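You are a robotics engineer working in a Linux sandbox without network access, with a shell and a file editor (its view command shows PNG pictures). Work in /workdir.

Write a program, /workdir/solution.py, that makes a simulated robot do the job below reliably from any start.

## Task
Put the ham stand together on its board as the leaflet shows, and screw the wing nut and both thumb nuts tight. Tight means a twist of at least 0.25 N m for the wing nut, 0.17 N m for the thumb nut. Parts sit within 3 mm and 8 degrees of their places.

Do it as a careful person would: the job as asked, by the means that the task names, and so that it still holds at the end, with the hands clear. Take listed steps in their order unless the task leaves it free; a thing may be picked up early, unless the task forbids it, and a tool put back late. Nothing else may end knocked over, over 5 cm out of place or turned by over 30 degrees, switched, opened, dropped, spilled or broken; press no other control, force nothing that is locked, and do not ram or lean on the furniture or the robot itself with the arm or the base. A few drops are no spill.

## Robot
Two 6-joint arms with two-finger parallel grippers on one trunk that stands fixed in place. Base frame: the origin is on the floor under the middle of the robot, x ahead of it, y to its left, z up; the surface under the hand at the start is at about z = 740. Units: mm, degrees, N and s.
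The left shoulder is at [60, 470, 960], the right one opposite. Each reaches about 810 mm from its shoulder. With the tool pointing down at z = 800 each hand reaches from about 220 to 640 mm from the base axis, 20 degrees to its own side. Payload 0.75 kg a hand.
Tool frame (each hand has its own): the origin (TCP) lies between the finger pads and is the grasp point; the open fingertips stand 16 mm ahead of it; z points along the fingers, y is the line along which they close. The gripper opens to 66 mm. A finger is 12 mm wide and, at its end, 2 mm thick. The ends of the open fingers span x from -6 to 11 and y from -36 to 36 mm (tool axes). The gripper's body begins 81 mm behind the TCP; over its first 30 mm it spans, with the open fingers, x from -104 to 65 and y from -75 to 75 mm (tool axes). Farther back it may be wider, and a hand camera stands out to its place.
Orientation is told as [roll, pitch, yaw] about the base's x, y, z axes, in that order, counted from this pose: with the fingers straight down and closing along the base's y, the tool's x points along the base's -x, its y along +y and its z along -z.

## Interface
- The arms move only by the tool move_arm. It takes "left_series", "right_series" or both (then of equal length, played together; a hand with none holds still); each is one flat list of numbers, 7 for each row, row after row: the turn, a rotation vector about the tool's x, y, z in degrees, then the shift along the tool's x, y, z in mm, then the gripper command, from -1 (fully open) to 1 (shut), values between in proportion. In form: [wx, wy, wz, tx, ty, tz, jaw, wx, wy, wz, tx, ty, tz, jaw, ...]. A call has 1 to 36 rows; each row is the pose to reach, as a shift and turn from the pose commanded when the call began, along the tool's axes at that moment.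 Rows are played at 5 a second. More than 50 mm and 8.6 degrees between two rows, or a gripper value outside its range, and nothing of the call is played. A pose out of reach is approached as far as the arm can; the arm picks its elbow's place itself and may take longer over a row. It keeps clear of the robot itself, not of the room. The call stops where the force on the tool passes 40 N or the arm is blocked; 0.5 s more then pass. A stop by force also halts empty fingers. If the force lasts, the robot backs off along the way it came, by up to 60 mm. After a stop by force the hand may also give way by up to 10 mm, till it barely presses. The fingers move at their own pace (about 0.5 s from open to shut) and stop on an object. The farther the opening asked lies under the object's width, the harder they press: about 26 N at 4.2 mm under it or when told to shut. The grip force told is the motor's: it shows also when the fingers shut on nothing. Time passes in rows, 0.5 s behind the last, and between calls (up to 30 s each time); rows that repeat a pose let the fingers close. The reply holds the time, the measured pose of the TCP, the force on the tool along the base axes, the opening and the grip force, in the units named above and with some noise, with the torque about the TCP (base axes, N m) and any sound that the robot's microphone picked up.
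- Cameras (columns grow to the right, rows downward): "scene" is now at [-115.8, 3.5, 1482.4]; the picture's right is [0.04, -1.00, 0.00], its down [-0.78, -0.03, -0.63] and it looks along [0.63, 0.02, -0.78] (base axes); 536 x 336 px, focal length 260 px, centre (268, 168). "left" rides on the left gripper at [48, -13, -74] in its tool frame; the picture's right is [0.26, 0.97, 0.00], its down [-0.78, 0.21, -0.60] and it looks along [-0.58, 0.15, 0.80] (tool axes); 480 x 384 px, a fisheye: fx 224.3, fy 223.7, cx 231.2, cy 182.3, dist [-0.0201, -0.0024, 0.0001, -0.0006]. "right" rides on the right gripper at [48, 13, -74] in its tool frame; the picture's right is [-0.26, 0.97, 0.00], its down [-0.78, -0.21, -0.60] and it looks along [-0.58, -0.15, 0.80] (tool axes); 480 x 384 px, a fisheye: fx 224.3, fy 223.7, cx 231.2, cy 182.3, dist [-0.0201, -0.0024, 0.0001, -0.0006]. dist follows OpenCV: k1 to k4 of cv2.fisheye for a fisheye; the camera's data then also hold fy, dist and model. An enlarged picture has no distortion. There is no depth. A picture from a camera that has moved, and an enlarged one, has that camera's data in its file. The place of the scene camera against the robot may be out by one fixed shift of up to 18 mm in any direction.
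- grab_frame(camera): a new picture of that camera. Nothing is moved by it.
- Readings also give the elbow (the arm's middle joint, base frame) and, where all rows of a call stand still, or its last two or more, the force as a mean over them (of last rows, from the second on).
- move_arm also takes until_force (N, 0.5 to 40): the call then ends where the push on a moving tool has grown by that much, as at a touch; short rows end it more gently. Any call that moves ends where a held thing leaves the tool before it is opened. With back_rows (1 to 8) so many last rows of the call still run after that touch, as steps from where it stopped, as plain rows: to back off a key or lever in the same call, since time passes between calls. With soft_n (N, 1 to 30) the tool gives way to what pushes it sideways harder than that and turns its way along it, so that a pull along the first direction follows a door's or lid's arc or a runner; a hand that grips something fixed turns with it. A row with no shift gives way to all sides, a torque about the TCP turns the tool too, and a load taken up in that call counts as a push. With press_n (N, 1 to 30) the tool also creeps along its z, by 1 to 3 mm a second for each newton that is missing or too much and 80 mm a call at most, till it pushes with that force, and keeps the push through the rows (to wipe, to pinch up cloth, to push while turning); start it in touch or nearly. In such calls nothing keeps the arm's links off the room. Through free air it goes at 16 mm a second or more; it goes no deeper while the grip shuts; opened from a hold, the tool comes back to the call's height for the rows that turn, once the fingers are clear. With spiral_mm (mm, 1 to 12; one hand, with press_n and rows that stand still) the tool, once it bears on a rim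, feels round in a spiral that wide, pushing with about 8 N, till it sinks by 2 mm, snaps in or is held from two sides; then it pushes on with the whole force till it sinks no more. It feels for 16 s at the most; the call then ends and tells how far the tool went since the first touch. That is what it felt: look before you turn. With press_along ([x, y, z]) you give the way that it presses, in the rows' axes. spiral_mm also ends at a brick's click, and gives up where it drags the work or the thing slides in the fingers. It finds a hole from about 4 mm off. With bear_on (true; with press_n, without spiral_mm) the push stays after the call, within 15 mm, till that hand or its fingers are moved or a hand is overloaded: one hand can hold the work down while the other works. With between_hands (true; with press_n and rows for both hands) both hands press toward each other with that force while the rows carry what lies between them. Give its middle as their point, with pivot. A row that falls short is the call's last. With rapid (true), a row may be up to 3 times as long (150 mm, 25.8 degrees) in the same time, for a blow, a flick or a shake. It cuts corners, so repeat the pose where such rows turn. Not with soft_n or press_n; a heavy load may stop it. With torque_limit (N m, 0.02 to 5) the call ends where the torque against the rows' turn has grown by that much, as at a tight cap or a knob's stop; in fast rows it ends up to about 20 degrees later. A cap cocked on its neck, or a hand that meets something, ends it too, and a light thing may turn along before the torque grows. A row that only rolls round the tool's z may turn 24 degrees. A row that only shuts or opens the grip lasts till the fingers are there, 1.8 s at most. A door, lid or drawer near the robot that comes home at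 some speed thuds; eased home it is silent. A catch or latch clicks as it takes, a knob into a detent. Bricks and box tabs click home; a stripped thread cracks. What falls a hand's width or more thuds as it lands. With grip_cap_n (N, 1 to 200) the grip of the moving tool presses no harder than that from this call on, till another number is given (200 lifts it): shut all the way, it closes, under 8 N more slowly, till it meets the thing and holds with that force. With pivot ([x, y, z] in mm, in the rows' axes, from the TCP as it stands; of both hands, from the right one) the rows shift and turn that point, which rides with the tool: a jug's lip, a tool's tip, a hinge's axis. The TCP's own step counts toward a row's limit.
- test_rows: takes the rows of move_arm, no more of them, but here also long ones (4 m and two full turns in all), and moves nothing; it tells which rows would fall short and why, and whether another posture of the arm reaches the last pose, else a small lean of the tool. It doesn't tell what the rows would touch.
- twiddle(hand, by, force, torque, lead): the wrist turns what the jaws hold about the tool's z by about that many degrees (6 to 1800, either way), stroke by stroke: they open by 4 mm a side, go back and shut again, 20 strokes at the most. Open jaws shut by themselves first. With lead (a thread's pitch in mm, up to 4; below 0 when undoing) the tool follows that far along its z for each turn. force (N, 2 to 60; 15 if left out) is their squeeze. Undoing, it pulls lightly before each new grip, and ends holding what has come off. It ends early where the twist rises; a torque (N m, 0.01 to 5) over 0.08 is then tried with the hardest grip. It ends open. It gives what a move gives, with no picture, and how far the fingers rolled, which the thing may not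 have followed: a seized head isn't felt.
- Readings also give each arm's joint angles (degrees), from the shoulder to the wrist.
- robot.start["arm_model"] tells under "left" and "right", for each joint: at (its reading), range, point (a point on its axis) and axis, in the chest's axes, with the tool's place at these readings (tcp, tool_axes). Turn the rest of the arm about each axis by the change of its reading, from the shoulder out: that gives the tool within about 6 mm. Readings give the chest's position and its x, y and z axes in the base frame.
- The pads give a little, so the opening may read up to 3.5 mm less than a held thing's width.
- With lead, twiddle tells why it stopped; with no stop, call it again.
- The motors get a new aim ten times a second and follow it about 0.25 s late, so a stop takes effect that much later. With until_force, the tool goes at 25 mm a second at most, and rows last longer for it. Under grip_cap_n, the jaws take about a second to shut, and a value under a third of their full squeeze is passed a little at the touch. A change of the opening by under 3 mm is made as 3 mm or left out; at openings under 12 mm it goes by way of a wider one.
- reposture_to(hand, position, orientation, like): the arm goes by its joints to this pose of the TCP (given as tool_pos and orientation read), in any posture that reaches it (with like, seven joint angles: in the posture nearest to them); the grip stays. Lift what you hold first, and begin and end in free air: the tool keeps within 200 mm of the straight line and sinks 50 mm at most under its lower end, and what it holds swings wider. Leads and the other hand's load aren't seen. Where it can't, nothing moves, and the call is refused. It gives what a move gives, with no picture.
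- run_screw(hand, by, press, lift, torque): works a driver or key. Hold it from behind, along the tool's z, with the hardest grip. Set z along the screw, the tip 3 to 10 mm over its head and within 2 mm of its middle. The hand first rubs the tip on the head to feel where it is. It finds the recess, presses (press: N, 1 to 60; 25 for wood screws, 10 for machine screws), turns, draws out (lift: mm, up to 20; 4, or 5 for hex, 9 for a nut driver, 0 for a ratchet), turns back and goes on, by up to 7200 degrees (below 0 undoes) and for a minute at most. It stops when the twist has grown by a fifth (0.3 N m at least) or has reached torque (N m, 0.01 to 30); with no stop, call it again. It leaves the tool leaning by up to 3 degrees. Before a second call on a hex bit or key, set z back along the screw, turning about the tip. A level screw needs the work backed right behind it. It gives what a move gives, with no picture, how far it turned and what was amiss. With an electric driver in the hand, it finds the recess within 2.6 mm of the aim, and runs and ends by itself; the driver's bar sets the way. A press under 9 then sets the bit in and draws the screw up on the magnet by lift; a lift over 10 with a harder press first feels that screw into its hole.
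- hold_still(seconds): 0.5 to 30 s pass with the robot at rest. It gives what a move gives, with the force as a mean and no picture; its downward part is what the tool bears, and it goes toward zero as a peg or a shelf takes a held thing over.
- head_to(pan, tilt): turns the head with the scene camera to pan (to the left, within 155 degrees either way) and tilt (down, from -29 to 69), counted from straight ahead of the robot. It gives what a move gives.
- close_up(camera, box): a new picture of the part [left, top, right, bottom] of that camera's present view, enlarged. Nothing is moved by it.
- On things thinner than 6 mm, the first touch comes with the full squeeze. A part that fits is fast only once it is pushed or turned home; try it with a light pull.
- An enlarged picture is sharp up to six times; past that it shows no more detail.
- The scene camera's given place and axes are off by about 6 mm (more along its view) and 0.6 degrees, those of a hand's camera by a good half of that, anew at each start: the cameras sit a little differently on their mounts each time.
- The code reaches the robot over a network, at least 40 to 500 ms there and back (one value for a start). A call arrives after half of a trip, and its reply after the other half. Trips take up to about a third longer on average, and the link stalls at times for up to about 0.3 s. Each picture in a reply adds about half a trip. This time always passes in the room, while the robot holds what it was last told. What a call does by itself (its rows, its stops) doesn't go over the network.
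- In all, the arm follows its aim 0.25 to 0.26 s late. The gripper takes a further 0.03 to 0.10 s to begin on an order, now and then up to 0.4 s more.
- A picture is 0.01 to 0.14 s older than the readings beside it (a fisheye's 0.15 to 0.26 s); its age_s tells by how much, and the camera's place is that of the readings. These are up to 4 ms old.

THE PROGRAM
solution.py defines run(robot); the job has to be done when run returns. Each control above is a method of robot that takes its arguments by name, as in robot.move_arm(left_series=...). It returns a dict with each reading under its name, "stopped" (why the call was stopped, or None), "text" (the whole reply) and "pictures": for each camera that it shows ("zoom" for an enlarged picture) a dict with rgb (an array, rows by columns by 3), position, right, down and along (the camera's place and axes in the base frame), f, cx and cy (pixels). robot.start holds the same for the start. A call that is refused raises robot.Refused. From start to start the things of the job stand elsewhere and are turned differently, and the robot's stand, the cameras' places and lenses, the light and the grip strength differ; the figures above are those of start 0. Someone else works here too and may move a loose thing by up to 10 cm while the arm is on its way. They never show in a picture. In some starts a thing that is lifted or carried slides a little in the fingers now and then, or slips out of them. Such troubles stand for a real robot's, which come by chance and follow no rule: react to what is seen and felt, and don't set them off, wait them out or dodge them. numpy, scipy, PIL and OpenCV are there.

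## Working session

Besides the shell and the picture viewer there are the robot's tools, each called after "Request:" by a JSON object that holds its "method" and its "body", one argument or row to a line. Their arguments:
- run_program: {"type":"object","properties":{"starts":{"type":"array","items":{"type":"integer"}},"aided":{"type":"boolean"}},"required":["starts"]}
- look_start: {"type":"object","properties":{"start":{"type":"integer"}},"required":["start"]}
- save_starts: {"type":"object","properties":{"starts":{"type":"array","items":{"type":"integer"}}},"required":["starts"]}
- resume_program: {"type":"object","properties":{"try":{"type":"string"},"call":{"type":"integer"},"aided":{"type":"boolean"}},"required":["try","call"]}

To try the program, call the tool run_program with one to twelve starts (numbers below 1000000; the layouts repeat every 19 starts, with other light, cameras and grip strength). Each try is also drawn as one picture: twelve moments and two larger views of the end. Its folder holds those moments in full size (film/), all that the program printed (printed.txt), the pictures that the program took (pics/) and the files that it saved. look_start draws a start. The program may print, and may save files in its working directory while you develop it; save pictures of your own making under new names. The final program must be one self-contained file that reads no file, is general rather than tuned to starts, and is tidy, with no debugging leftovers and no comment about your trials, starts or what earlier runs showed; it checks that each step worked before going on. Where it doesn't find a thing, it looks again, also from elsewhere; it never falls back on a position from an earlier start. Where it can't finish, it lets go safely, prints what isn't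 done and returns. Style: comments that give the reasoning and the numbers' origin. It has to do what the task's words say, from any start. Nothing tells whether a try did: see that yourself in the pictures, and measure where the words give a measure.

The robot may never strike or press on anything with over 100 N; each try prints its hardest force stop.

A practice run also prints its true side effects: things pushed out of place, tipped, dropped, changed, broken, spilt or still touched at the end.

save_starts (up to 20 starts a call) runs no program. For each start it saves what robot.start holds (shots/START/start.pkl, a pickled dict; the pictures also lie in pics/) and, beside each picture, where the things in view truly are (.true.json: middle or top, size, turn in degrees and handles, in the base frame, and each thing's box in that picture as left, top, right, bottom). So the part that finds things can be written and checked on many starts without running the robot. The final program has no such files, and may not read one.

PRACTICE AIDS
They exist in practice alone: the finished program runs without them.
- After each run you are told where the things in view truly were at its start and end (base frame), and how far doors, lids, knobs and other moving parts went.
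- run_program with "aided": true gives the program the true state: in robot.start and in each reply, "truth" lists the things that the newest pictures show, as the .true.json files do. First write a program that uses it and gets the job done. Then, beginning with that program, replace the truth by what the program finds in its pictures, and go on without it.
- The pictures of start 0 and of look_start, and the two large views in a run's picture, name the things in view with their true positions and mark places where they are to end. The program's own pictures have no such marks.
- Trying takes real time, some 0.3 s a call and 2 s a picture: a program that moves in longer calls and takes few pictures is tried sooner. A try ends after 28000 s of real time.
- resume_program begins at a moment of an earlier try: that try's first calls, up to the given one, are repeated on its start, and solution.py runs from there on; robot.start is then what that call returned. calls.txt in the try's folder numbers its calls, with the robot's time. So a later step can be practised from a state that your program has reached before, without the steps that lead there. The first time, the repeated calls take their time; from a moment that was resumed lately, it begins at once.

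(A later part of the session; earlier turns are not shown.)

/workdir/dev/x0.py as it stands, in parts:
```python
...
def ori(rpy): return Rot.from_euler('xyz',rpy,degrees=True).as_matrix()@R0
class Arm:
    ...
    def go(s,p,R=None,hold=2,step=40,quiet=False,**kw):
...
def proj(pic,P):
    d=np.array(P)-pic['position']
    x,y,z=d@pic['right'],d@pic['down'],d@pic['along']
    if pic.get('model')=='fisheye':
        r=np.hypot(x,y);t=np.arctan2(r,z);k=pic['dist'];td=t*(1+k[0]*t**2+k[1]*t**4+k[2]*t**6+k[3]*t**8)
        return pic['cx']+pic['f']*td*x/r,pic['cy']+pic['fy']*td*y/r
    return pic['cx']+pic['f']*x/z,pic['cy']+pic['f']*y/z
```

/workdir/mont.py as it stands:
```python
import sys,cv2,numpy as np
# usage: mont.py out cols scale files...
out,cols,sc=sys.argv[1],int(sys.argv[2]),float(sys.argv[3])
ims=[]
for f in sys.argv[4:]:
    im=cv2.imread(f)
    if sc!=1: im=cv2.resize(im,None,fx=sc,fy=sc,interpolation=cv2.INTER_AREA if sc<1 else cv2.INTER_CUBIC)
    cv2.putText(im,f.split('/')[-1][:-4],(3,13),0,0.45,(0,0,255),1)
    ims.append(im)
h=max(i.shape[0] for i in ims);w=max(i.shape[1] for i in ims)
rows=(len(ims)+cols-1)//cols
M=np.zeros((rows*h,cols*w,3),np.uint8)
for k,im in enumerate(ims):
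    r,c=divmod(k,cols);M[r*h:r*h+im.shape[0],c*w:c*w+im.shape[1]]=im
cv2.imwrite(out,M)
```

View /workdir/pics/m.png

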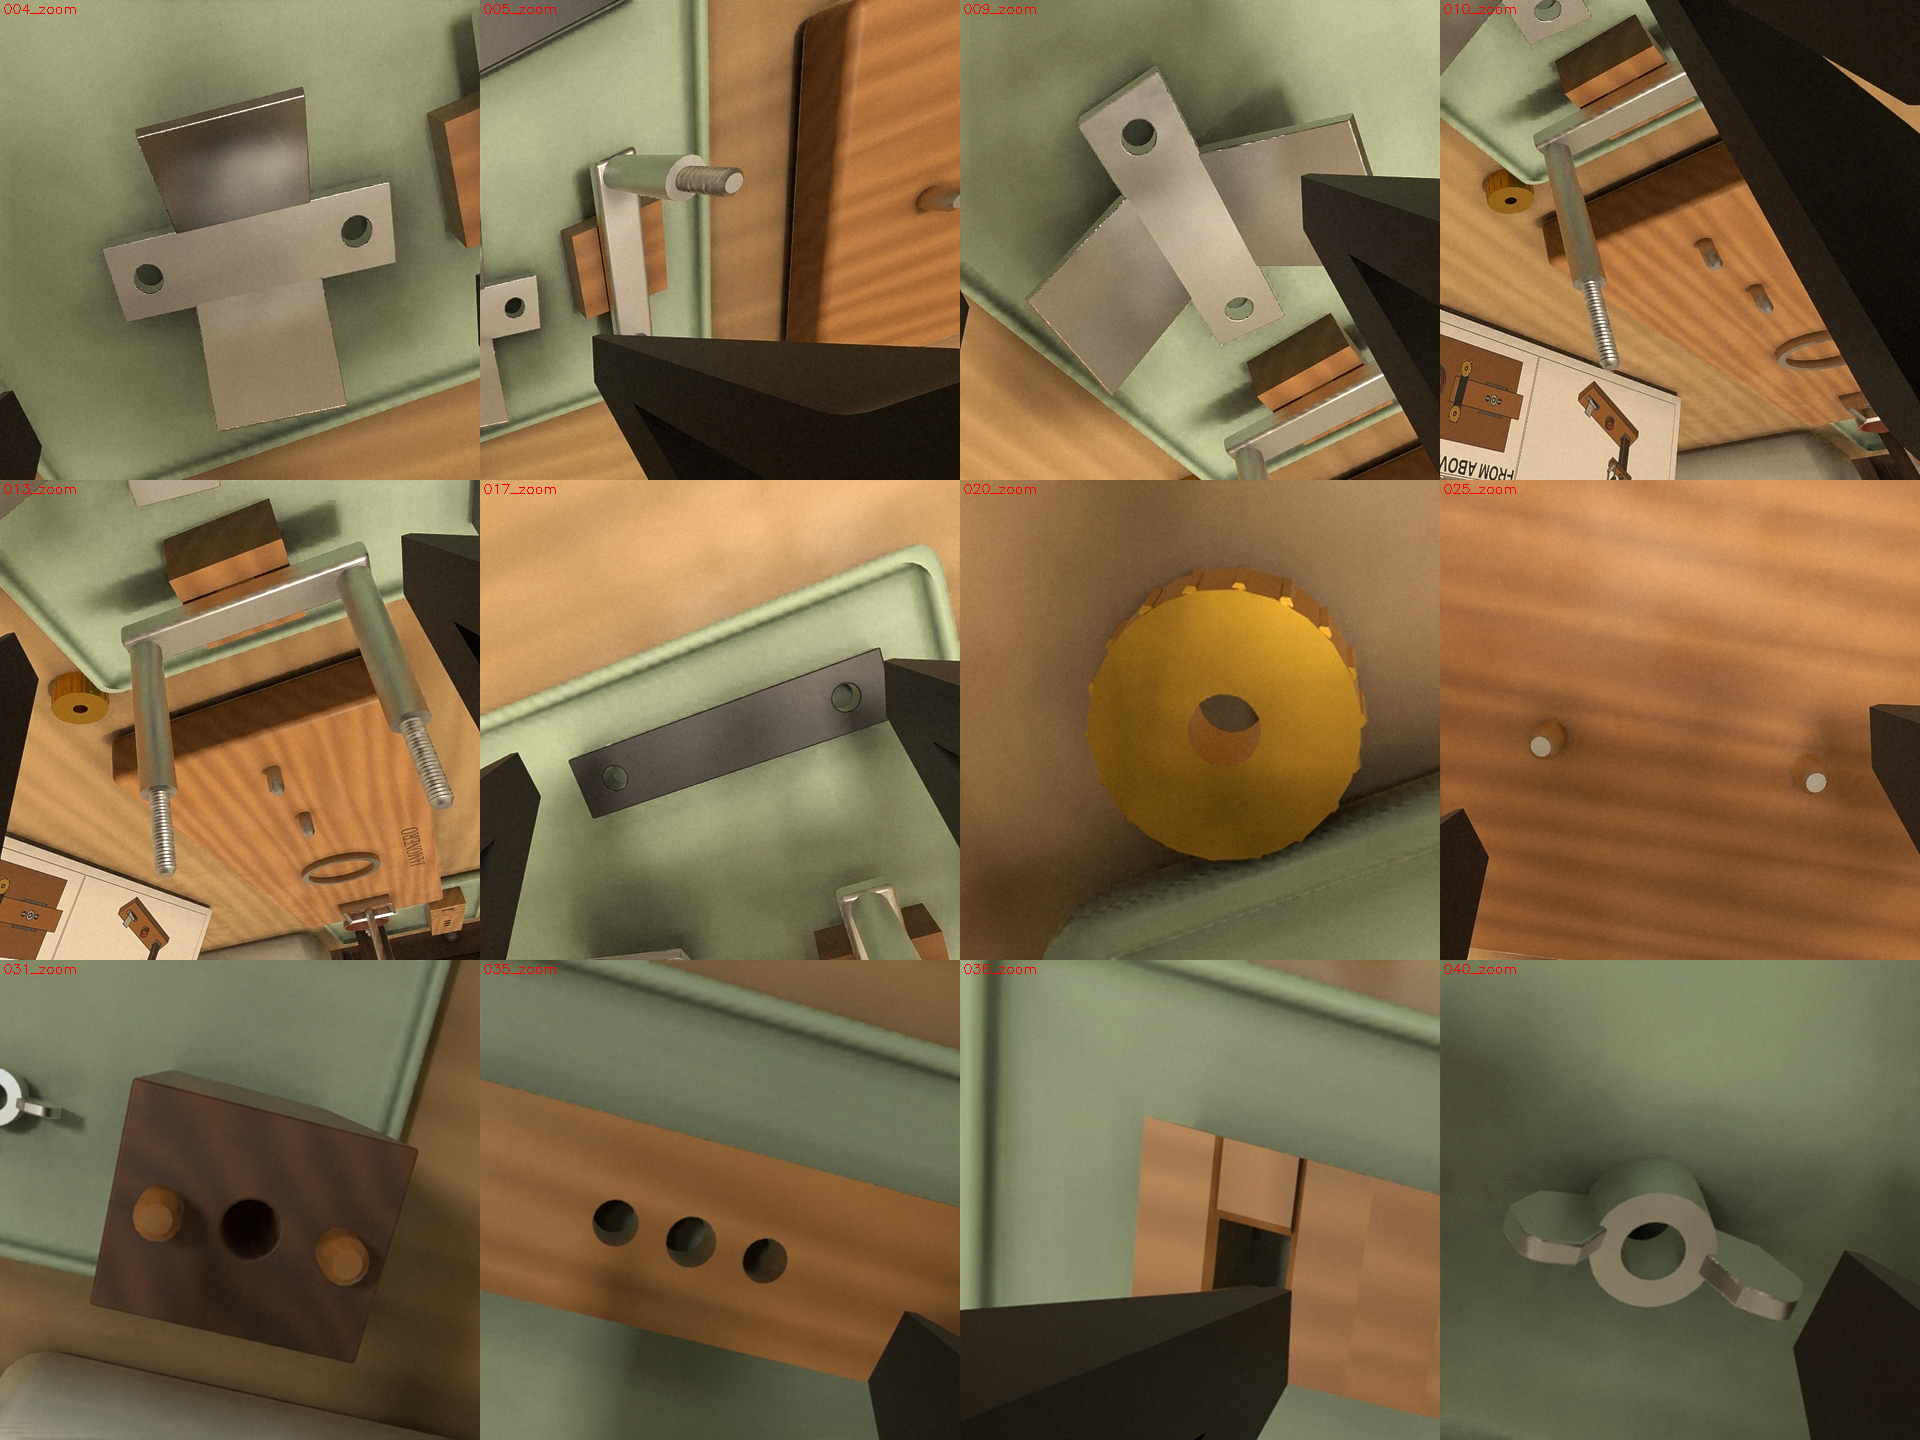

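View /workdir/pics/m2.png

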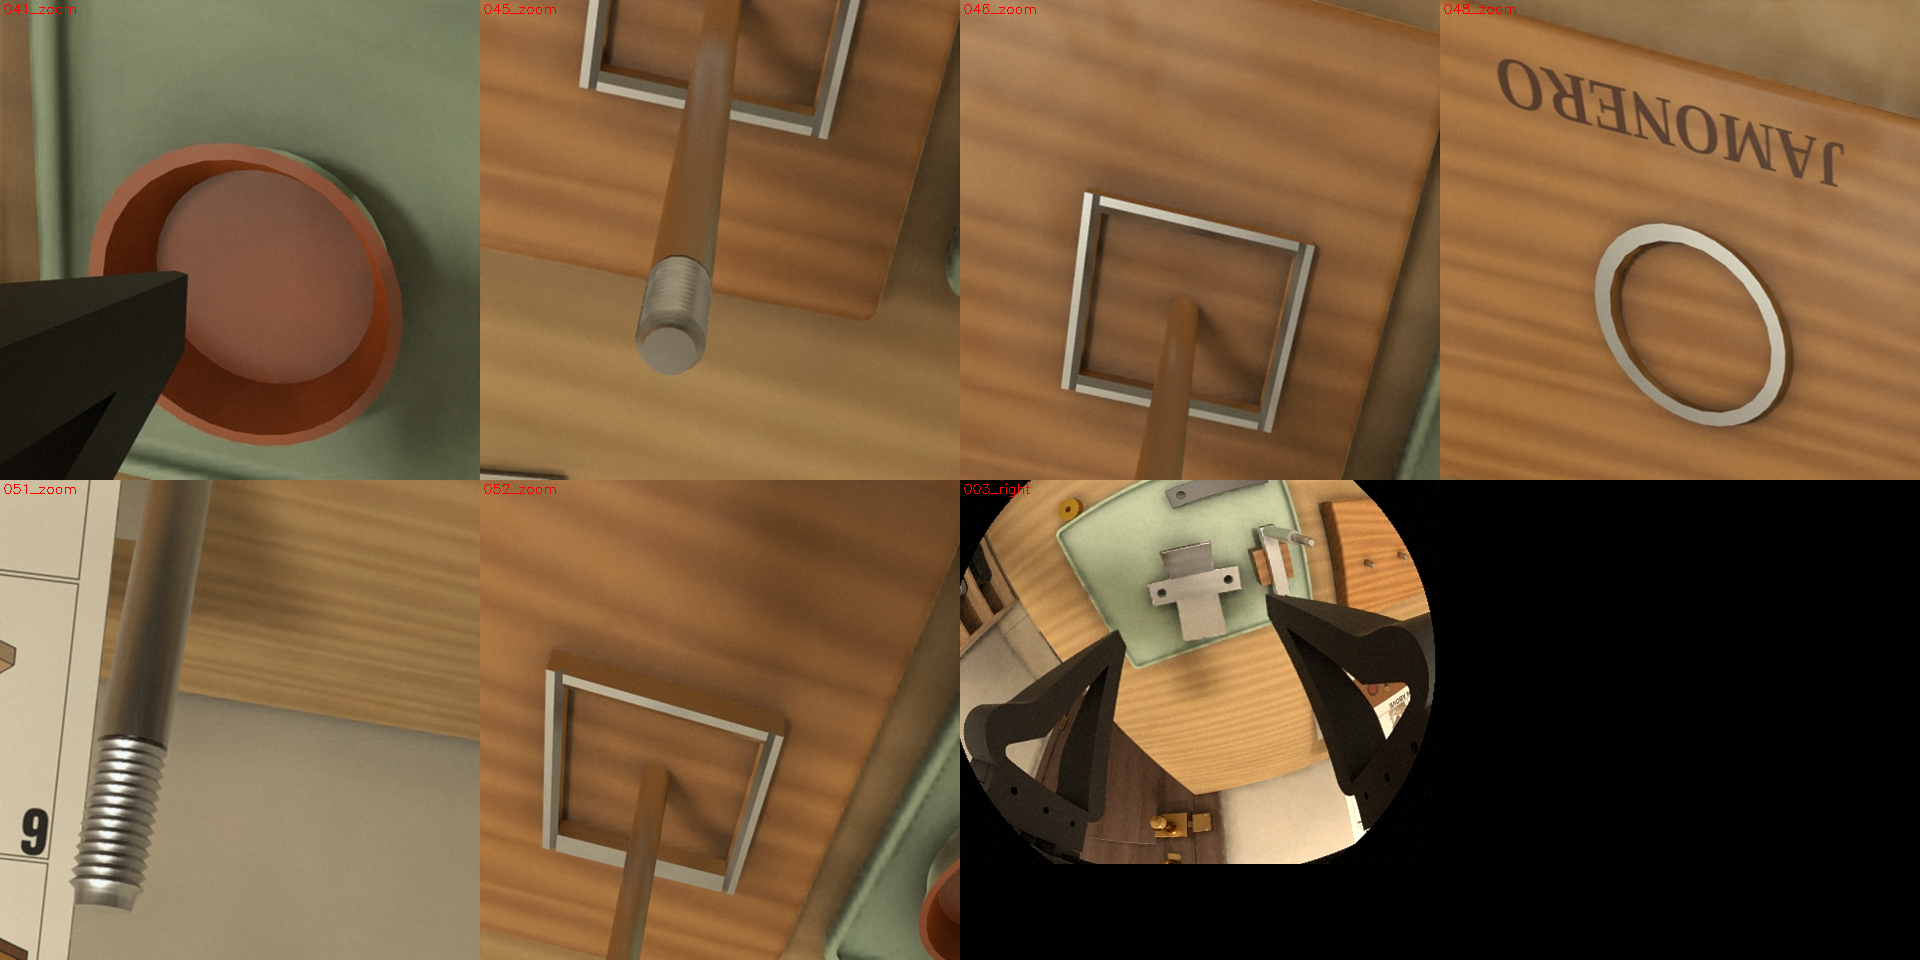

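```bash
cd /workdir; cat dev/x0.py > solution.py; cat >> solution.py <<'E'
def run(robot):
    L=Arm(robot,'left');Rr=Arm(robot,'right')
    Rr.go([250,-450,1050],ori([0,0,0]))
    R=ori([0,-50,-35])
    L.go([440,200,960],R)
    L.go([470,178,830],R)
    L.go([521,143,800],R,step=15)
    robot.grab_frame(camera='left')
    L.jaw=1;L.go(L.p,hold=4)
    for i in range(6):
        r=L.go(L.p+[-22,0,0],step=6)
    r=robot.grab_frame(camera='scene')
    print(r.get('truth'))
    L.jaw=-1;L.go(L.p,hold=4)
    L.go(L.p+[-50,35,40])
    L.go(L.p+[0,0,200])
    r=robot.grab_frame(camera='scene')
E
```

```text
(no output)
```

Request:
{"method": "run_program", "body": {
  "starts": [0],
  "aided": true
}}

```text
start 0: the program ran to its end; ended at 28 s after 17 calls; force stops 0; side effects: none; picture: runs/006_start0/film.png
truly, at the start (base frame, mm): ham stand board middle [524.0, -22.0, 844.0], turned -89.0 degrees; hip cradle middle [501.0, -389.0, 765.0], turned -91.0 degrees; drip dish middle [522.0, 312.0, 756.0], turned 92.0 degrees; dark upright middle [480.0, 446.0, 822.0], turned 76.0 degrees; stand arm middle [414.0, 368.0, 756.0], turned -86.0 degrees; hoof yoke middle [493.0, -315.0, 800.0], turned -90.0 degrees; clamp bar middle [318.0, -270.0, 746.0], turned -117.0 degrees; wing nut middle [489.0, 383.0, 756.0], turned 114.0 degrees; thumb nut middle [338.0, -369.0, 746.0], turned 136.0 degrees; thumb nut middle [486.0, -464.0, 752.0], turned -86.0 degrees; yoke tray middle [468.0, -390.0, 753.0], turned -90.0 degrees; upright tray middle [465.0, 362.0, 746.0], turned -86.0 degrees
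truly, at the end (base frame, mm): ham stand board middle [438.0, -26.0, 844.0], turned -66.0 degrees; hip cradle middle [501.0, -389.0, 765.0], turned -91.0 degrees; drip dish middle [522.0, 312.0, 756.0], turned 92.0 degrees; dark upright middle [480.0, 446.0, 822.0], turned 76.0 degrees; stand arm middle [414.0, 368.0, 756.0], turned -86.0 degrees; hoof yoke middle [493.0, -315.0, 800.0], turned -90.0 degrees; clamp bar middle [318.0, -270.0, 746.0], turned -117.0 degrees; thumb nut middle [338.0, -369.0, 746.0], turned 136.0 degrees; thumb nut middle [486.0, -464.0, 752.0], turned -86.0 degrees; upright tray middle [465.0, 362.0, 746.0], turned -86.0 degrees; yoke tray middle [468.0, -390.0, 753.0], turned -90.0 degrees
.2, 0.1] None 5.6
left [455. 143. 800.] err [ 7.8  9.9 -9.7] [0.29 1.25 1.87] F [4.6, 1.0, -1.9] None 5.6
left [433. 143. 800.] err [-2.2 -3.1 -9.4] [ 0.36  1.09 -0.08] F [7.0, -8.1, -8.0] None 5.6
left [411. 143. 800.] err [-1.8 -1.9 -9.6] [ 0.53  1.1  -0.13] F [6.8, -8.4, -7.4] None 5.5
left [389. 143. 800.] err [-0.7 -0.4 -9.3] [0.58 1.18 0.07] F [6.4, -6.9, -8.1] None 5.5
[{'name': 'ham stand board', 'centre': [438.0, -26.0, 844.0], 'size': [440.0, 150.0, 208.0], 'yaw': -66.0, 'tilt': 0, 'foot_top_z': [740.0, 948.0]}, {'name': 'hip cradle', 'centre': [501.0, -389.0, 765.0], 'size': [94.0, 94.0, 39.0], 'yaw': -91.0, 'tilt': 0, 'foot_top_z': [746.0, 784.0]}, {'name': 'drip dish', 'centre': [522.0, 312.0, 756.0], 'size': [58.0, 58.0, 20.0], 'yaw': 92.0, 'tilt': 0, 'foot_top_z': [746.0, 766.0]}, {'name': 'dark upright', 'centre': [480.0, 446.0, 822.0], 'size': [50.0, 40.0, 152.0], 'yaw': 76.0, 'tilt': 0, 'foot_top_z': [746.0, 898.0]}, {'name': 'stand arm', 'centre': [414.0, 368.0, 756.0], 'size': [180.0, 40.0, 20.0], 'yaw': -86.0, 'tilt': 0, 'foot_top_z':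 [746.0, 766.0]}, {'name': 'hoof yoke', 'centre': [493.0, -315.0, 800.0], 'size': [16.0, 84.0, 104.0], 'yaw': -90.0, 'tilt': 0, 'foot_top_z': [748.0, 852.0]}, {'name': 'clamp bar', 'centre': [318.0, -270.0, 746.0], 'size': [96.0, 20.0, 12.0], 'yaw': -117.0, 'tilt': 0, 'foot_top_z': [740.0, 752.0]}, {'name': 'wing nut', 'centre': [489.0, 383.0, 756.0], 'size': [41.0, 17.0, 20.0], 'yaw': 114.0, 'tilt': 0, 'foot_top_z': [746.0, 766.0]}, {'name': 'thumb nut', 'centre': [338.0, -369.0, 746.0], 'size': [25.0, 25.0, 12.0], 'yaw': 136.0, 'tilt': 0, 'foot_top_z': [740.0, 752.0]}, {'name': 'thumb nut', 'centre': [486.0, -464.0, 752.0], 'size': [25.0, 25.0, 12.0], 'yaw': -86.0, 'tilt': 0, 'foot_top_z': [746.0, 758.0]}, {'name': 'upright tray', 'centre': [465.0, 362.0, 746.0], 'size': [240.0, 200.0, 12.0], 'yaw': -86.0, 'tilt': 0, 'foot_top_z': [740.0, 752.0]}, {'name': 'yoke tray', 'centre': [468.0, -390.0, 753.0], 'size': [240.0, 200.0, 26.0], 'yaw': -90.0, 'tilt': 0, 'foot_top_z': [740.0, 766.0]}, {'name': 'ham stand leaflet', 'centre': [780.0, -17.0, 873.0], 'size': [420.0, 193.0, 265.0], 'yaw': -101.0, 'tilt': 0, 'foot_top_z': [740.0, 1005.0]}]
left [389. 143. 800.] err [ 1.1 -0.8 -4.1] [0.29 0.41 0.2 ] F [3.2, -2.8, -5.5] None 65.7
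left [339. 178. 840.] err [ 3.9  1.2 -2.8] [0.06 0.2  0.42] F [4.6, -2.8, -4.0] None 65.7
left [ 339.  178. 1040.] err [-0.1  3.5 -6.9] [0.45 0.42 0.75] F [0.9, -0.8, -4.3] None 65.7
```

```bash
cd /workdir
cat dev/x0.py > solution.py; cat >> solution.py <<'E'
def run(robot):
    L=Arm(robot,'left');Rr=Arm(robot,'right')
    log=[]
    def pic(A,boxes=()):
        g=robot.grab_frame(camera=A.side)
        e=dict(side=A.side,r={k:v for k,v in A.r.items() if k!='pictures'},pics=[g['pictures'][A.side]],cmd=(A.p,A.R))
        for b in boxes:
            if len(b)==2:
                P,rad=b;p=e['pics'][0]
                u,v=proj(p,P);w=rad/np.linalg.norm(np.array(P)-p['position'])*224+15
                b=[int(max(0,u-w)),int(max(0,v-w)),int(min(480,u+w)),int(min(384,v+w))]
            try: e['pics'].append(robot.close_up(camera=A.side,box=b)['pictures']['zoom'])
            except robot.Refused as x: print(x)
        log.append(e)
    L.go([300,380,1080],ori([0,0,0]));Rr.go([300,-380,1080],ori([0,0,0]))
    robot.head_to(pan=0,tilt=55)
    sp=robot.grab_frame(camera='scene')['pictures']['scene']
    def cu(P,w):
        u,v=proj(sp,P)
        return robot.close_up(camera='scene',box=[int(u-w),int(v-w*.62),int(u+w),int(v+w*.62)])['pictures']['zoom']
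    log.append(dict(side='scene',pics=[sp,cu([407,220,820],45),cu([407,0,770],45),cu([407,100,800],80)]))
    for A in (L,Rr):
        sg=1 if A is L else -1
        A.go([300,60*sg,950],ori([0,25,0]))
        for jaw in (-1,-0.2,0.7):
            A.jaw=jaw;A.go(A.p,hold=3)
            pic(A,[[140,70,340,270]])
        A.jaw=-1
        cu(A.p+[0,0,90],60)
        A.go(A.p,ori([0,25,90*sg]));cu(A.p+[0,0,90],60)
        A.go(A.p,ori([0,0,0]))
        A.go([300,380*sg,1080],ori([0,0,0]))
    rng=np.random.default_rng(0)
    for A in (L,Rr):
        sg=1 if A is L else -1
        A.go([320,100*sg,1000],ori([0,0,0]))
        for k in range(14):
            p=np.array([rng.uniform(260,400),rng.uniform(0,150) if A is L else rng.uniform(-120,30),rng.uniform(900,1000)])
            az=-sg*rng.uniform(-20,90);lean=rng.uniform(-15,35)
            A.go(p,ori([rng.uniform(-10,10),-lean,az]))
            pic(A)
        A.go([300,380*sg,1080],ori([0,0,0]))
    pickle.dump((log,robot.start['arm_model']),open('log.pkl','wb'))
E
```

```text
(no output)
```

Request:
{"method": "run_program", "body": {
  "starts": [1]
}}

```text
start 1: the program ran to its end; ended at 122 s after 97 calls; force stops 0; side effects: none; picture: runs/007_start1/film.png
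truly, at the start (base frame, mm): ham stand board middle [407.0, 99.0, 844.0], turned -88.0 degrees; hip cradle middle [392.0, -288.0, 765.0], turned 81.0 degrees; drip dish middle [413.0, 385.0, 756.0], turned -90.0 degrees; dark upright middle [418.0, 530.0, 822.0], turned -90.0 degrees; stand arm middle [318.0, 470.0, 756.0], turned -90.0 degrees; hoof yoke middle [393.0, -205.0, 800.0], turned -90.0 degrees; clamp bar middle [300.0, -230.0, 752.0], turned -90.0 degrees; wing nut middle [418.0, 455.0, 756.0], turned -90.0 degrees; thumb nut middle [481.0, -160.0, 746.0], turned 158.0 degrees; thumb nut middle [255.0, -372.0, 746.0], turned -147.0 degrees; yoke tray middle [368.0, -280.0, 753.0], turned -90.0 degrees; ham stand leaflet middle [686.0, 52.0, 873.0], turned -81.0 degrees; upright tray middle [368.0, 460.0, 746.0], turned -90.0 degrees
truly, at the end (base frame, mm): ham stand board middle [407.0, 99.0, 844.0], turned -88.0 degrees; hip cradle middle [392.0, -288.0, 765.0], turned 81.0 degrees; drip dish middle [413.0, 385.0, 756.0], turned -90.0 degrees; dark upright middle [418.0, 530.0, 822.0], turned -90.0 degrees; stand arm middle [318.0, 470.0, 756.0], turned -90.0 degrees; hoof yoke middle [393.0, -205.0, 800.0], turned -90.0 degrees; clamp bar middle [300.0, -230.0, 752.0], turned -90.0 degrees; wing nut middle [418.0, 455.0, 756.0], turned -90.0 degrees; thumb nut middle [255.0, -372.0, 746.0], turned -147.0 degrees; upright tray middle [368.0, 460.0, 746.0], turned -90.0 degrees; yoke tray middle [368.0, -280.0, 753.0], turned -90.0 degrees
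4 ] err [ 2.58 -0.92 -6.4 ] [0.8  0.33 0.01] F [5.3, -5.8, -0.1] None 65.9
left [343.2   50.69 939.16] err [ 2.    2.61 -1.66] [0.67 0.01 0.52] F [-5.8, 8.8, -2.0] None 65.9
left [271.76 124.9  978.71] err [ 2.14  0.4  -4.01] [ 0.71 -0.16  0.03] F [2.6, -6.7, 0.8] None 65.9
left [307.06  22.54 945.03] err [-1.66  0.56 -1.33] [ 0.82 -0.59  0.14] F [-6.4, 10.0, -2.5] None 65.9
left [316.64  29.78 909.08] err [ 3.36  2.22 -9.98] [1.41 0.23 0.23] F [4.1, -5.7, -1.0] None 65.9
left [287.93 141.32 936.51] err [ 3.27 -0.22 -4.91] [0.71 0.16 0.12] F [4.0, -6.4, -1.0] None 65.9
left [321.65 143.19 949.99] err [-0.45 -0.99 -4.29] [ 0.74  0.2  -0.06] F [3.7, -6.9, -0.2] None 65.9
left [392.85  69.01 975.77] err [-1.75  2.29 -2.07] [0.46 0.   0.19] F [-6.0, 7.9, -2.4] None 65.9
left [ 300.  380. 1080.] err [ 1.4 -1.2 -1.6] [-0.1  0.1 -0.1] F [4.6, -2.9, 2.5] None 65.9
right [ 320. -100. 1000.] err [-1.1 -2.6  0.6] [ 0.3  0.1 -0.1] F [-6.0, -7.7, -2.9] None 65.9
right [318.05  -9.83 971.11] err [ 2.75 -1.87  2.99] [ 0.04 -0.09 -0.51] F [-7.5, -13.1, -4.3] None 65.9
right [389.84  25.19 901.47] err [-2.94  1.71 -5.77] [-0.52  0.62  0.11] F [5.8, 8.7, -1.5] None 65.9
right [280.83  25.89 988.99] err [-1.93 -2.89  0.41] [-0.14 -0.1   0.32] F [-4.5, -10.9, -3.8] None 65.9
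right [372.26  18.53 926.61] err [-1.36 -0.43  2.39] [-0.05 -0.12  0.3 ] F [-7.5, -11.6, -1.6] None 65.9
right [265.67 -10.2  961.44] err [ 1.23 -1.7   1.16] [0.09 0.04 0.01] F [-2.6, -12.6, -2.7] None 65.9
right [366.11 -43.09 992.91] err [-1.71  1.79 -9.41] [-0.97  0.69 -0.23] F [-0.5, 1.3, -3.3] None 65.9
right [308.2  -55.46 996.61] err [-2.8   1.56 -6.81] [-0.61  0.18 -0.13] F [1.2, 3.5, -1.6] None 65.9
right [384.34 -86.12 912.46] err [-3.34  2.82 -2.56] [-0.16  0.38  0.76] F [5.5, 8.3, 0.2] None 65.9
right [373.36 -35.93 928.84] err [ 1.84 -0.07 -4.94] [-0.2   0.36 -0.73] F [5.7, 8.6, 0.0] None 65.9
right [394.27 -64.59 955.26] err [-1.37  2.79 -4.56] [-0.18  0.55 -0.1 ] F [5.3, 7.7, -0.4] None 65.9
right [316.91  16.49 904.31] err [ 1.99 -3.19  0.99] [-0.1  -0.07 -0.61] F [-5.9, -10.8, -1.4] None 65.9
right [261.39 -65.24 907.86] err [ 2.61 -2.66 -3.16] [-0.18  0.08  0.11] F [5.1, 8.4, -0.5] None 65.9
right [ 392.13 -100.98  986.48] err [-3.13 -0.42  2.62] [0.13 0.11 0.57] F [-6.7, -7.7, -2.5] None 65.9
right [328.44  26.47 977.57] err [ 0.76 -2.27  2.53] [-0.03 -0.12 -0.47] F [-7.6, -12.9, -3.9] None 65.9
right [ 300. -380. 1080.] err [-0.4 -1.   0.7] [ 1.1 -0.2  0.2] F [5.2, 3.9, 2.7] None 65.9
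```

```bash
cd /workdir; ls runs/007_start1; find . -name log.pkl; cd runs/007_start1/pics; ls *zoom.png | tr '\n' ' '; python3 /workdir/mont.py /workdir/pics/m.png 3 1 $(ls *zoom.png | head -12)
```

```text
calls.txt
film
film.png
log.pkl
pics
printed.txt
solution.py
./runs/007_start1/log.pkl
006_zoom.png 007_zoom.png 008_zoom.png 012_zoom.png 016_zoom.png 019_zoom.png 020_zoom.png 023_zoom.png 030_zoom.png 034_zoom.png 037_zoom.png 038_zoom.png 041_zoom.png 
```

View /workdir/pics/m.png

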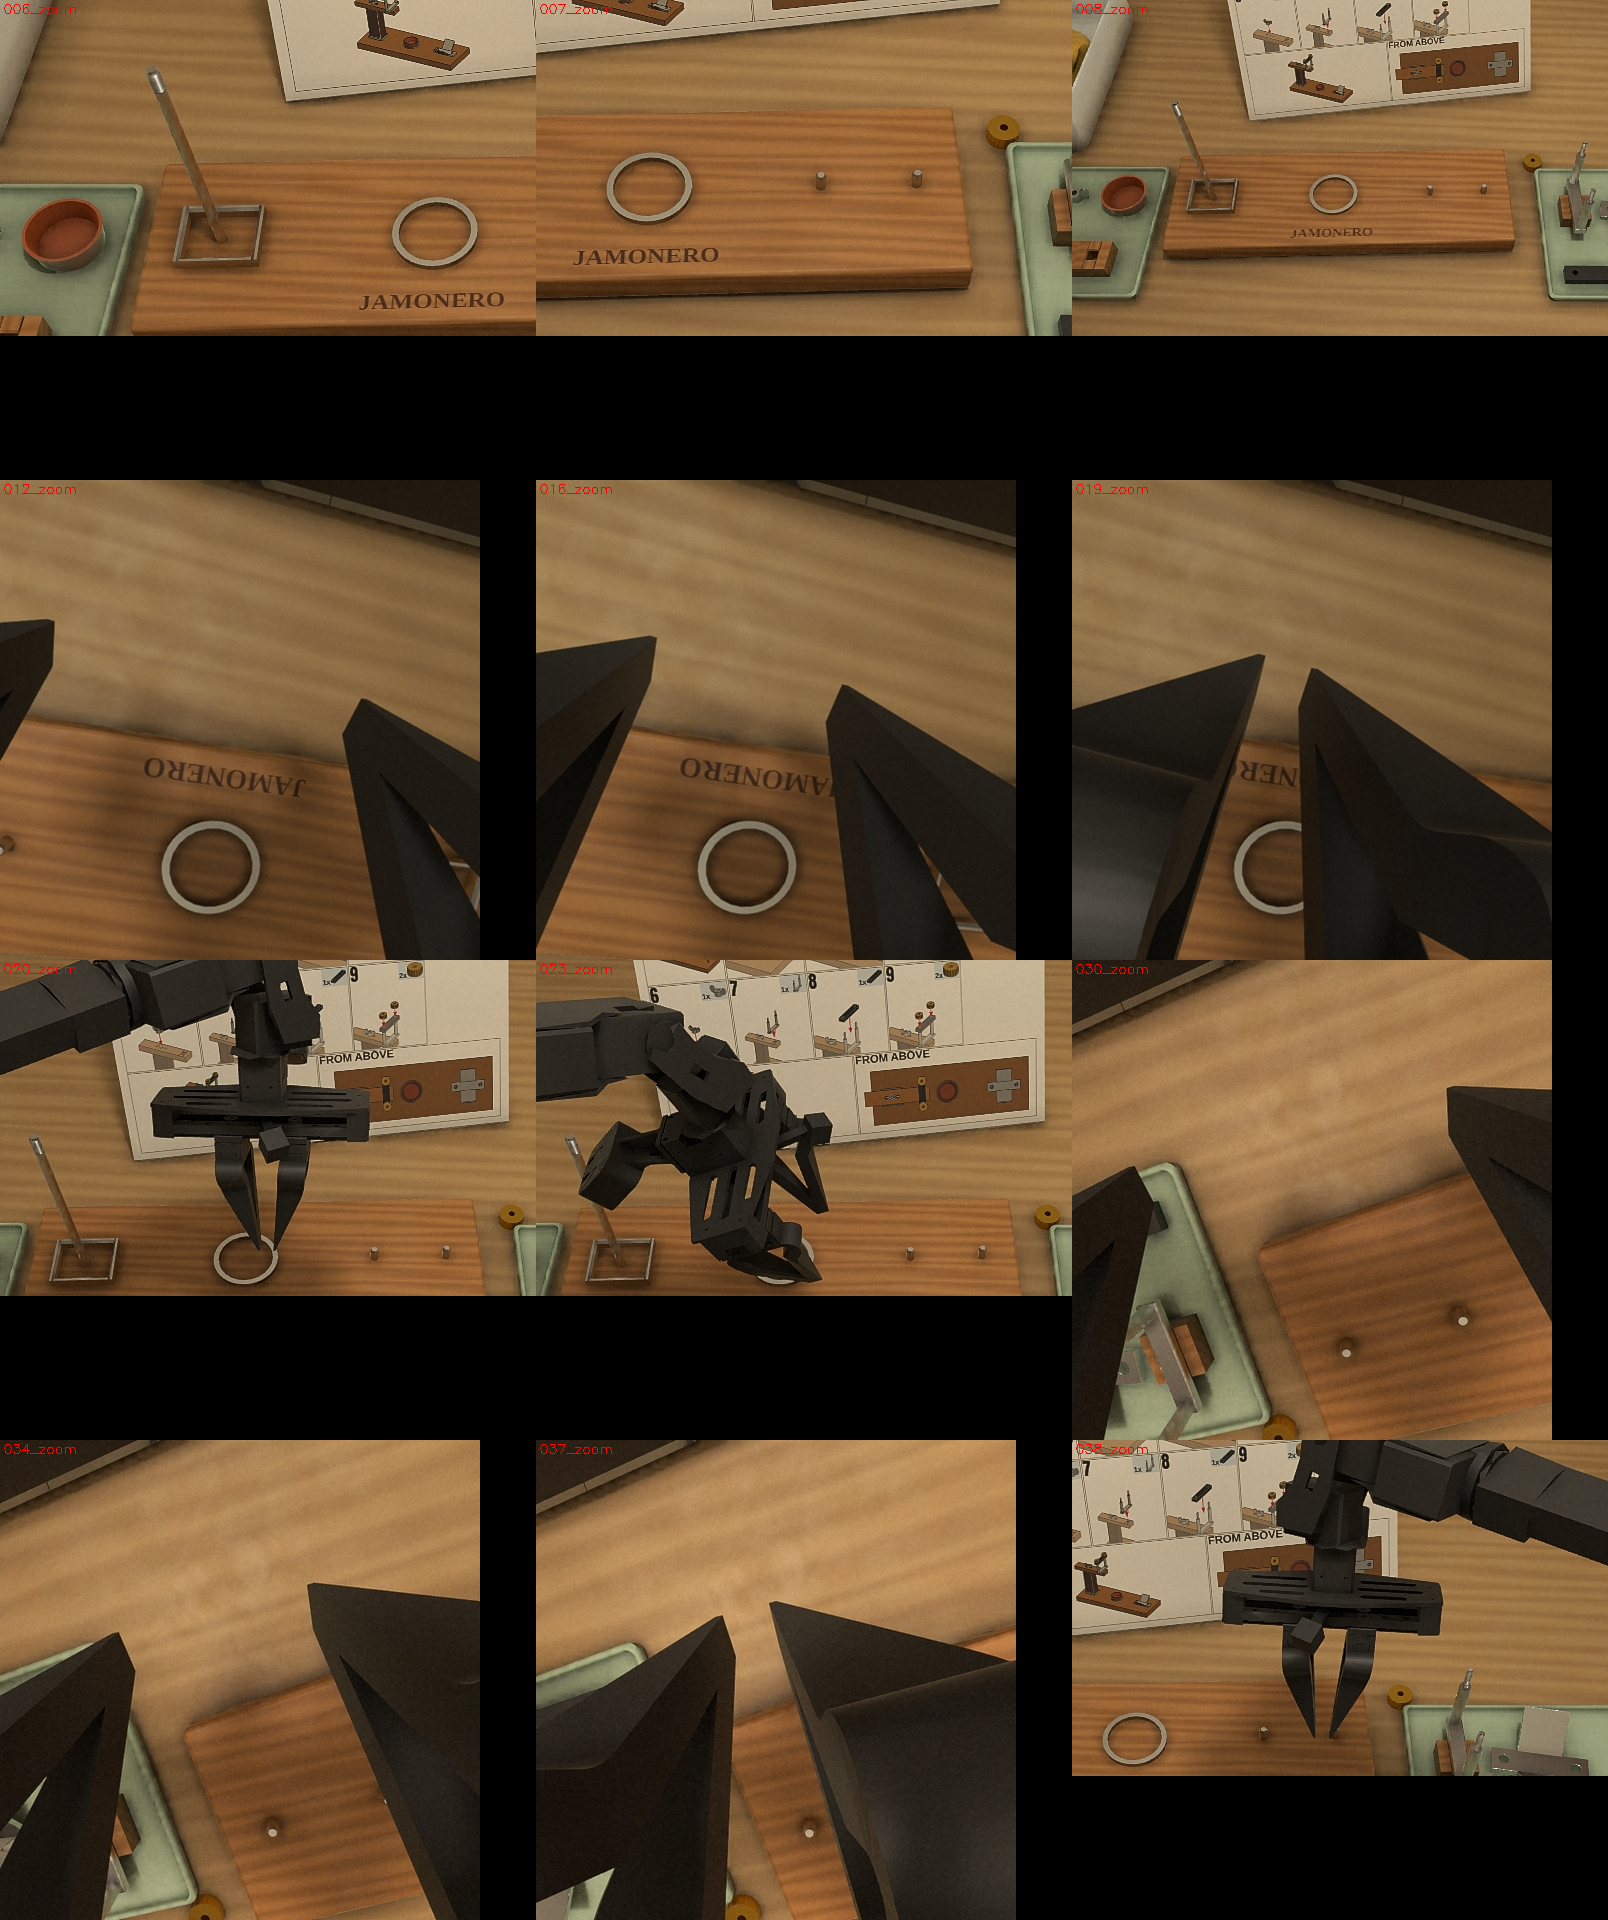

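```bash
cd /workdir; cat > dev/t1.py <<'E'
import pickle,numpy as np
exec(open('dev/x0.py').read())
log,am=pickle.load(open('runs/007_start1/log.pkl','rb'))
for side in ('left','right'):
    m=am[side]
    print(side,m['at'])
    def fk(q):
        T=np.eye(4)
        for j in range(7):
            a=np.array(m['axis'][j]);
            if not a.any(): continue
            a/=np.linalg.norm(a)
            R=Rot.from_rotvec(a*np.radians(q[j]-m['at'][j])).as_matrix();p=np.array(m['point'][j])
            S=np.eye(4);S[:3,:3]=R;S[:3,3]=p-R@p;T=T@S
        E=np.eye(4);E[:3,:3]=np.array(m['tool_axes']).T;E[:3,3]=m['tcp']
        pts=[]
        return T@E
    print(fk([0,0,0,90,0,0,0]))
    # points at zero
    T=np.eye(4)
    for j in range(7):
        a=np.array(m['axis'][j])
        if not a.any(): continue
        p=np.array(m['point'][j]);print(j,T[:3,:3]@p+T[:3,3],T[:3,:3]@a)
        R=Rot.from_rotvec(a*np.radians([0,0,0,90,0,0,0][j]-m['at'][j])).as_matrix()
        S=np.eye(4);S[:3,:3]=R;S[:3,3]=p-R@p;T=T@S
    for e in log:
        if e['side']!=side: continue
        r=e['r'];T=fk(r[side+'_joint angles']);pic=e['pics'][0]
        Rt=ori(r[side+'_orientation']);Rc=np.c_[pic['right'],pic['down'],pic['along']]
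        print(T[:3,3]+r['chest position']-r[side+'_tool_pos'],r['chest position'],Rt.T@(pic['position']-r[side+'_tool_pos']),Rot.from_matrix(Rt.T@Rc).as_rotvec(degrees=True),r[side+'_grip_width'])
for e in log[1:4]+log[4:7]: print({k:e['pics'][1][k] for k in ('f','cx','cy')})
E
python3 dev/t1.py | awk 'NR<20 || (NR>27 && NR<46) || NR>54'
```

```text
left [31.51, -8.13, 0.0, 93.95, 0.05, 95.26, 31.37]
[[  0.     0.     1.   619.29]
 [ -0.     1.    -0.   470.  ]
 [ -1.    -0.     0.   299.99]
 [  0.     0.     0.     1.  ]]
0 [ 60. 470. -48.] [ 0.  0. -1.]
1 [ 60. 470.  -0.] [-0.  1.  0.]
3 [119.54 470.04 299.99] [-0.  1. -0.]
4 [319.6  470.02 300.01] [-1. -0.  0.]
5 [419.56 470.03 299.93] [0. 1. 0.]
6 [524.28 470.08 299.92] [-1.  0.  0.]
[ 0.23 -0.25  0.32] [-0.1, -0.2, 959.8] [ 47.42 -13.18 -74.35] [-31.16 -23.94  72.4 ] 65.9
[ 0.22 -0.04 -0.5 ] [-0.1, -0.2, 959.8] [ 47.51 -13.18 -74.31] [-31.15 -23.94  72.41] 40.0
[ 0.32  0.06 -0.5 ] [-0.1, -0.2, 959.8] [ 47.42 -13.18 -74.35] [-31.14 -23.94  72.41] 10.0
[-0.07 -0.13 -0.43] [-0.1, -0.2, 959.8] [ 47.44 -13.34 -74.22] [-31.12 -23.91  72.47] 65.9
[-0.15  0.22 -0.53] [-0.1, -0.2, 959.8] [ 47.5  -13.54 -74.59] [-31.05 -23.96  72.41] 65.9
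[-0.12 -0.7  -0.26] [-0.1, -0.2, 959.8] [ 47.38 -13.76 -74.27] [-31.14 -23.97  72.41] 65.9
[ 0.25 -0.17  0.08] [-0.1, -0.2, 959.8] [ 47.64 -13.33 -74.15] [-31.16 -23.99  72.45] 65.9
[-0.53  0.04 -0.09] [-0.1, -0.2, 959.8] [ 47.52 -13.29 -74.5 ] [-31.01 -24.    72.46] 65.9
[-0.09 -0.15 -0.79] [-0.1, -0.2, 959.8] [ 47.4  -13.2  -74.31] [-31.1  -23.94  72.47] 65.9
right [56.82, 39.09, 0.0, 50.48, 0.09, 91.89, 56.37]
[[   0.     -0.      1.    619.33]
 [   0.      1.      0.   -469.97]
 [  -1.      0.      0.    299.94]
 [   0.      0.      0.      1.  ]]
0 [  60.  -470.   -48.1] [0. 0. 1.]
1 [  60. -470.    0.] [-0.  1.  0.]
3 [ 119.54 -470.    299.99] [-0.  1. -0.]
4 [ 319.58 -470.04  299.99] [ 1.  0. -0.]
5 [ 419.57 -470.01  299.94] [-0.  1.  0.]
6 [ 524.3  -470.04  299.89] [ 1.  0. -0.]
[-0.25  0.05 -0.36] [-0.1, -0.2, 959.8] [ 48.37  13.67 -73.88] [-25.6  -33.31 100.8 ] 65.9
[-0.06 -0.3  -0.34] [-0.1, -0.2, 959.8] [ 47.97  13.5  -74.07] [-25.66 -33.27 100.85] 40.0
[-0.06 -0.48 -0.45] [-0.1, -0.2, 959.8] [ 47.96  13.5  -73.94] [-25.64 -33.35 100.81] 10.0
[-0.18  0.15 -0.37] [-0.1, -0.2, 959.8] [ 47.76  13.51 -73.79] [-25.71 -33.35 100.74] 65.9
[-0.13 -0.07 -0.75] [-0.1, -0.2, 959.8] [ 48.17  13.49 -73.91] [-25.75 -33.27 100.83] 65.9
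[ 0.06 -0.27 -0.4 ] [-0.1, -0.2, 959.8] [ 48.26  13.34 -73.96] [-25.75 -33.38 100.83] 65.9
[-0.15  0.14  0.23] [-0.1, -0.2, 959.8] [ 47.9   13.83 -73.96] [-25.66 -33.33 100.86] 65.9
[-0.29  0.08 -0.2 ] [-0.1, -0.2, 959.8] [ 47.9   13.77 -74.11] [-25.73 -33.34 100.8 ] 65.9
{'f': 447.7, 'cx': 214.8, 'cy': 274.6}
{'f': 447.7, 'cx': 214.8, 'cy': 274.6}
{'f': 447.7, 'cx': 214.8, 'cy': 274.6}
{'f': 447.7, 'cx': 214.8, 'cy': 274.6}
{'f': 447.7, 'cx': 214.8, 'cy': 274.6}
{'f': 447.7, 'cx': 214.8, 'cy': 274.6}
```

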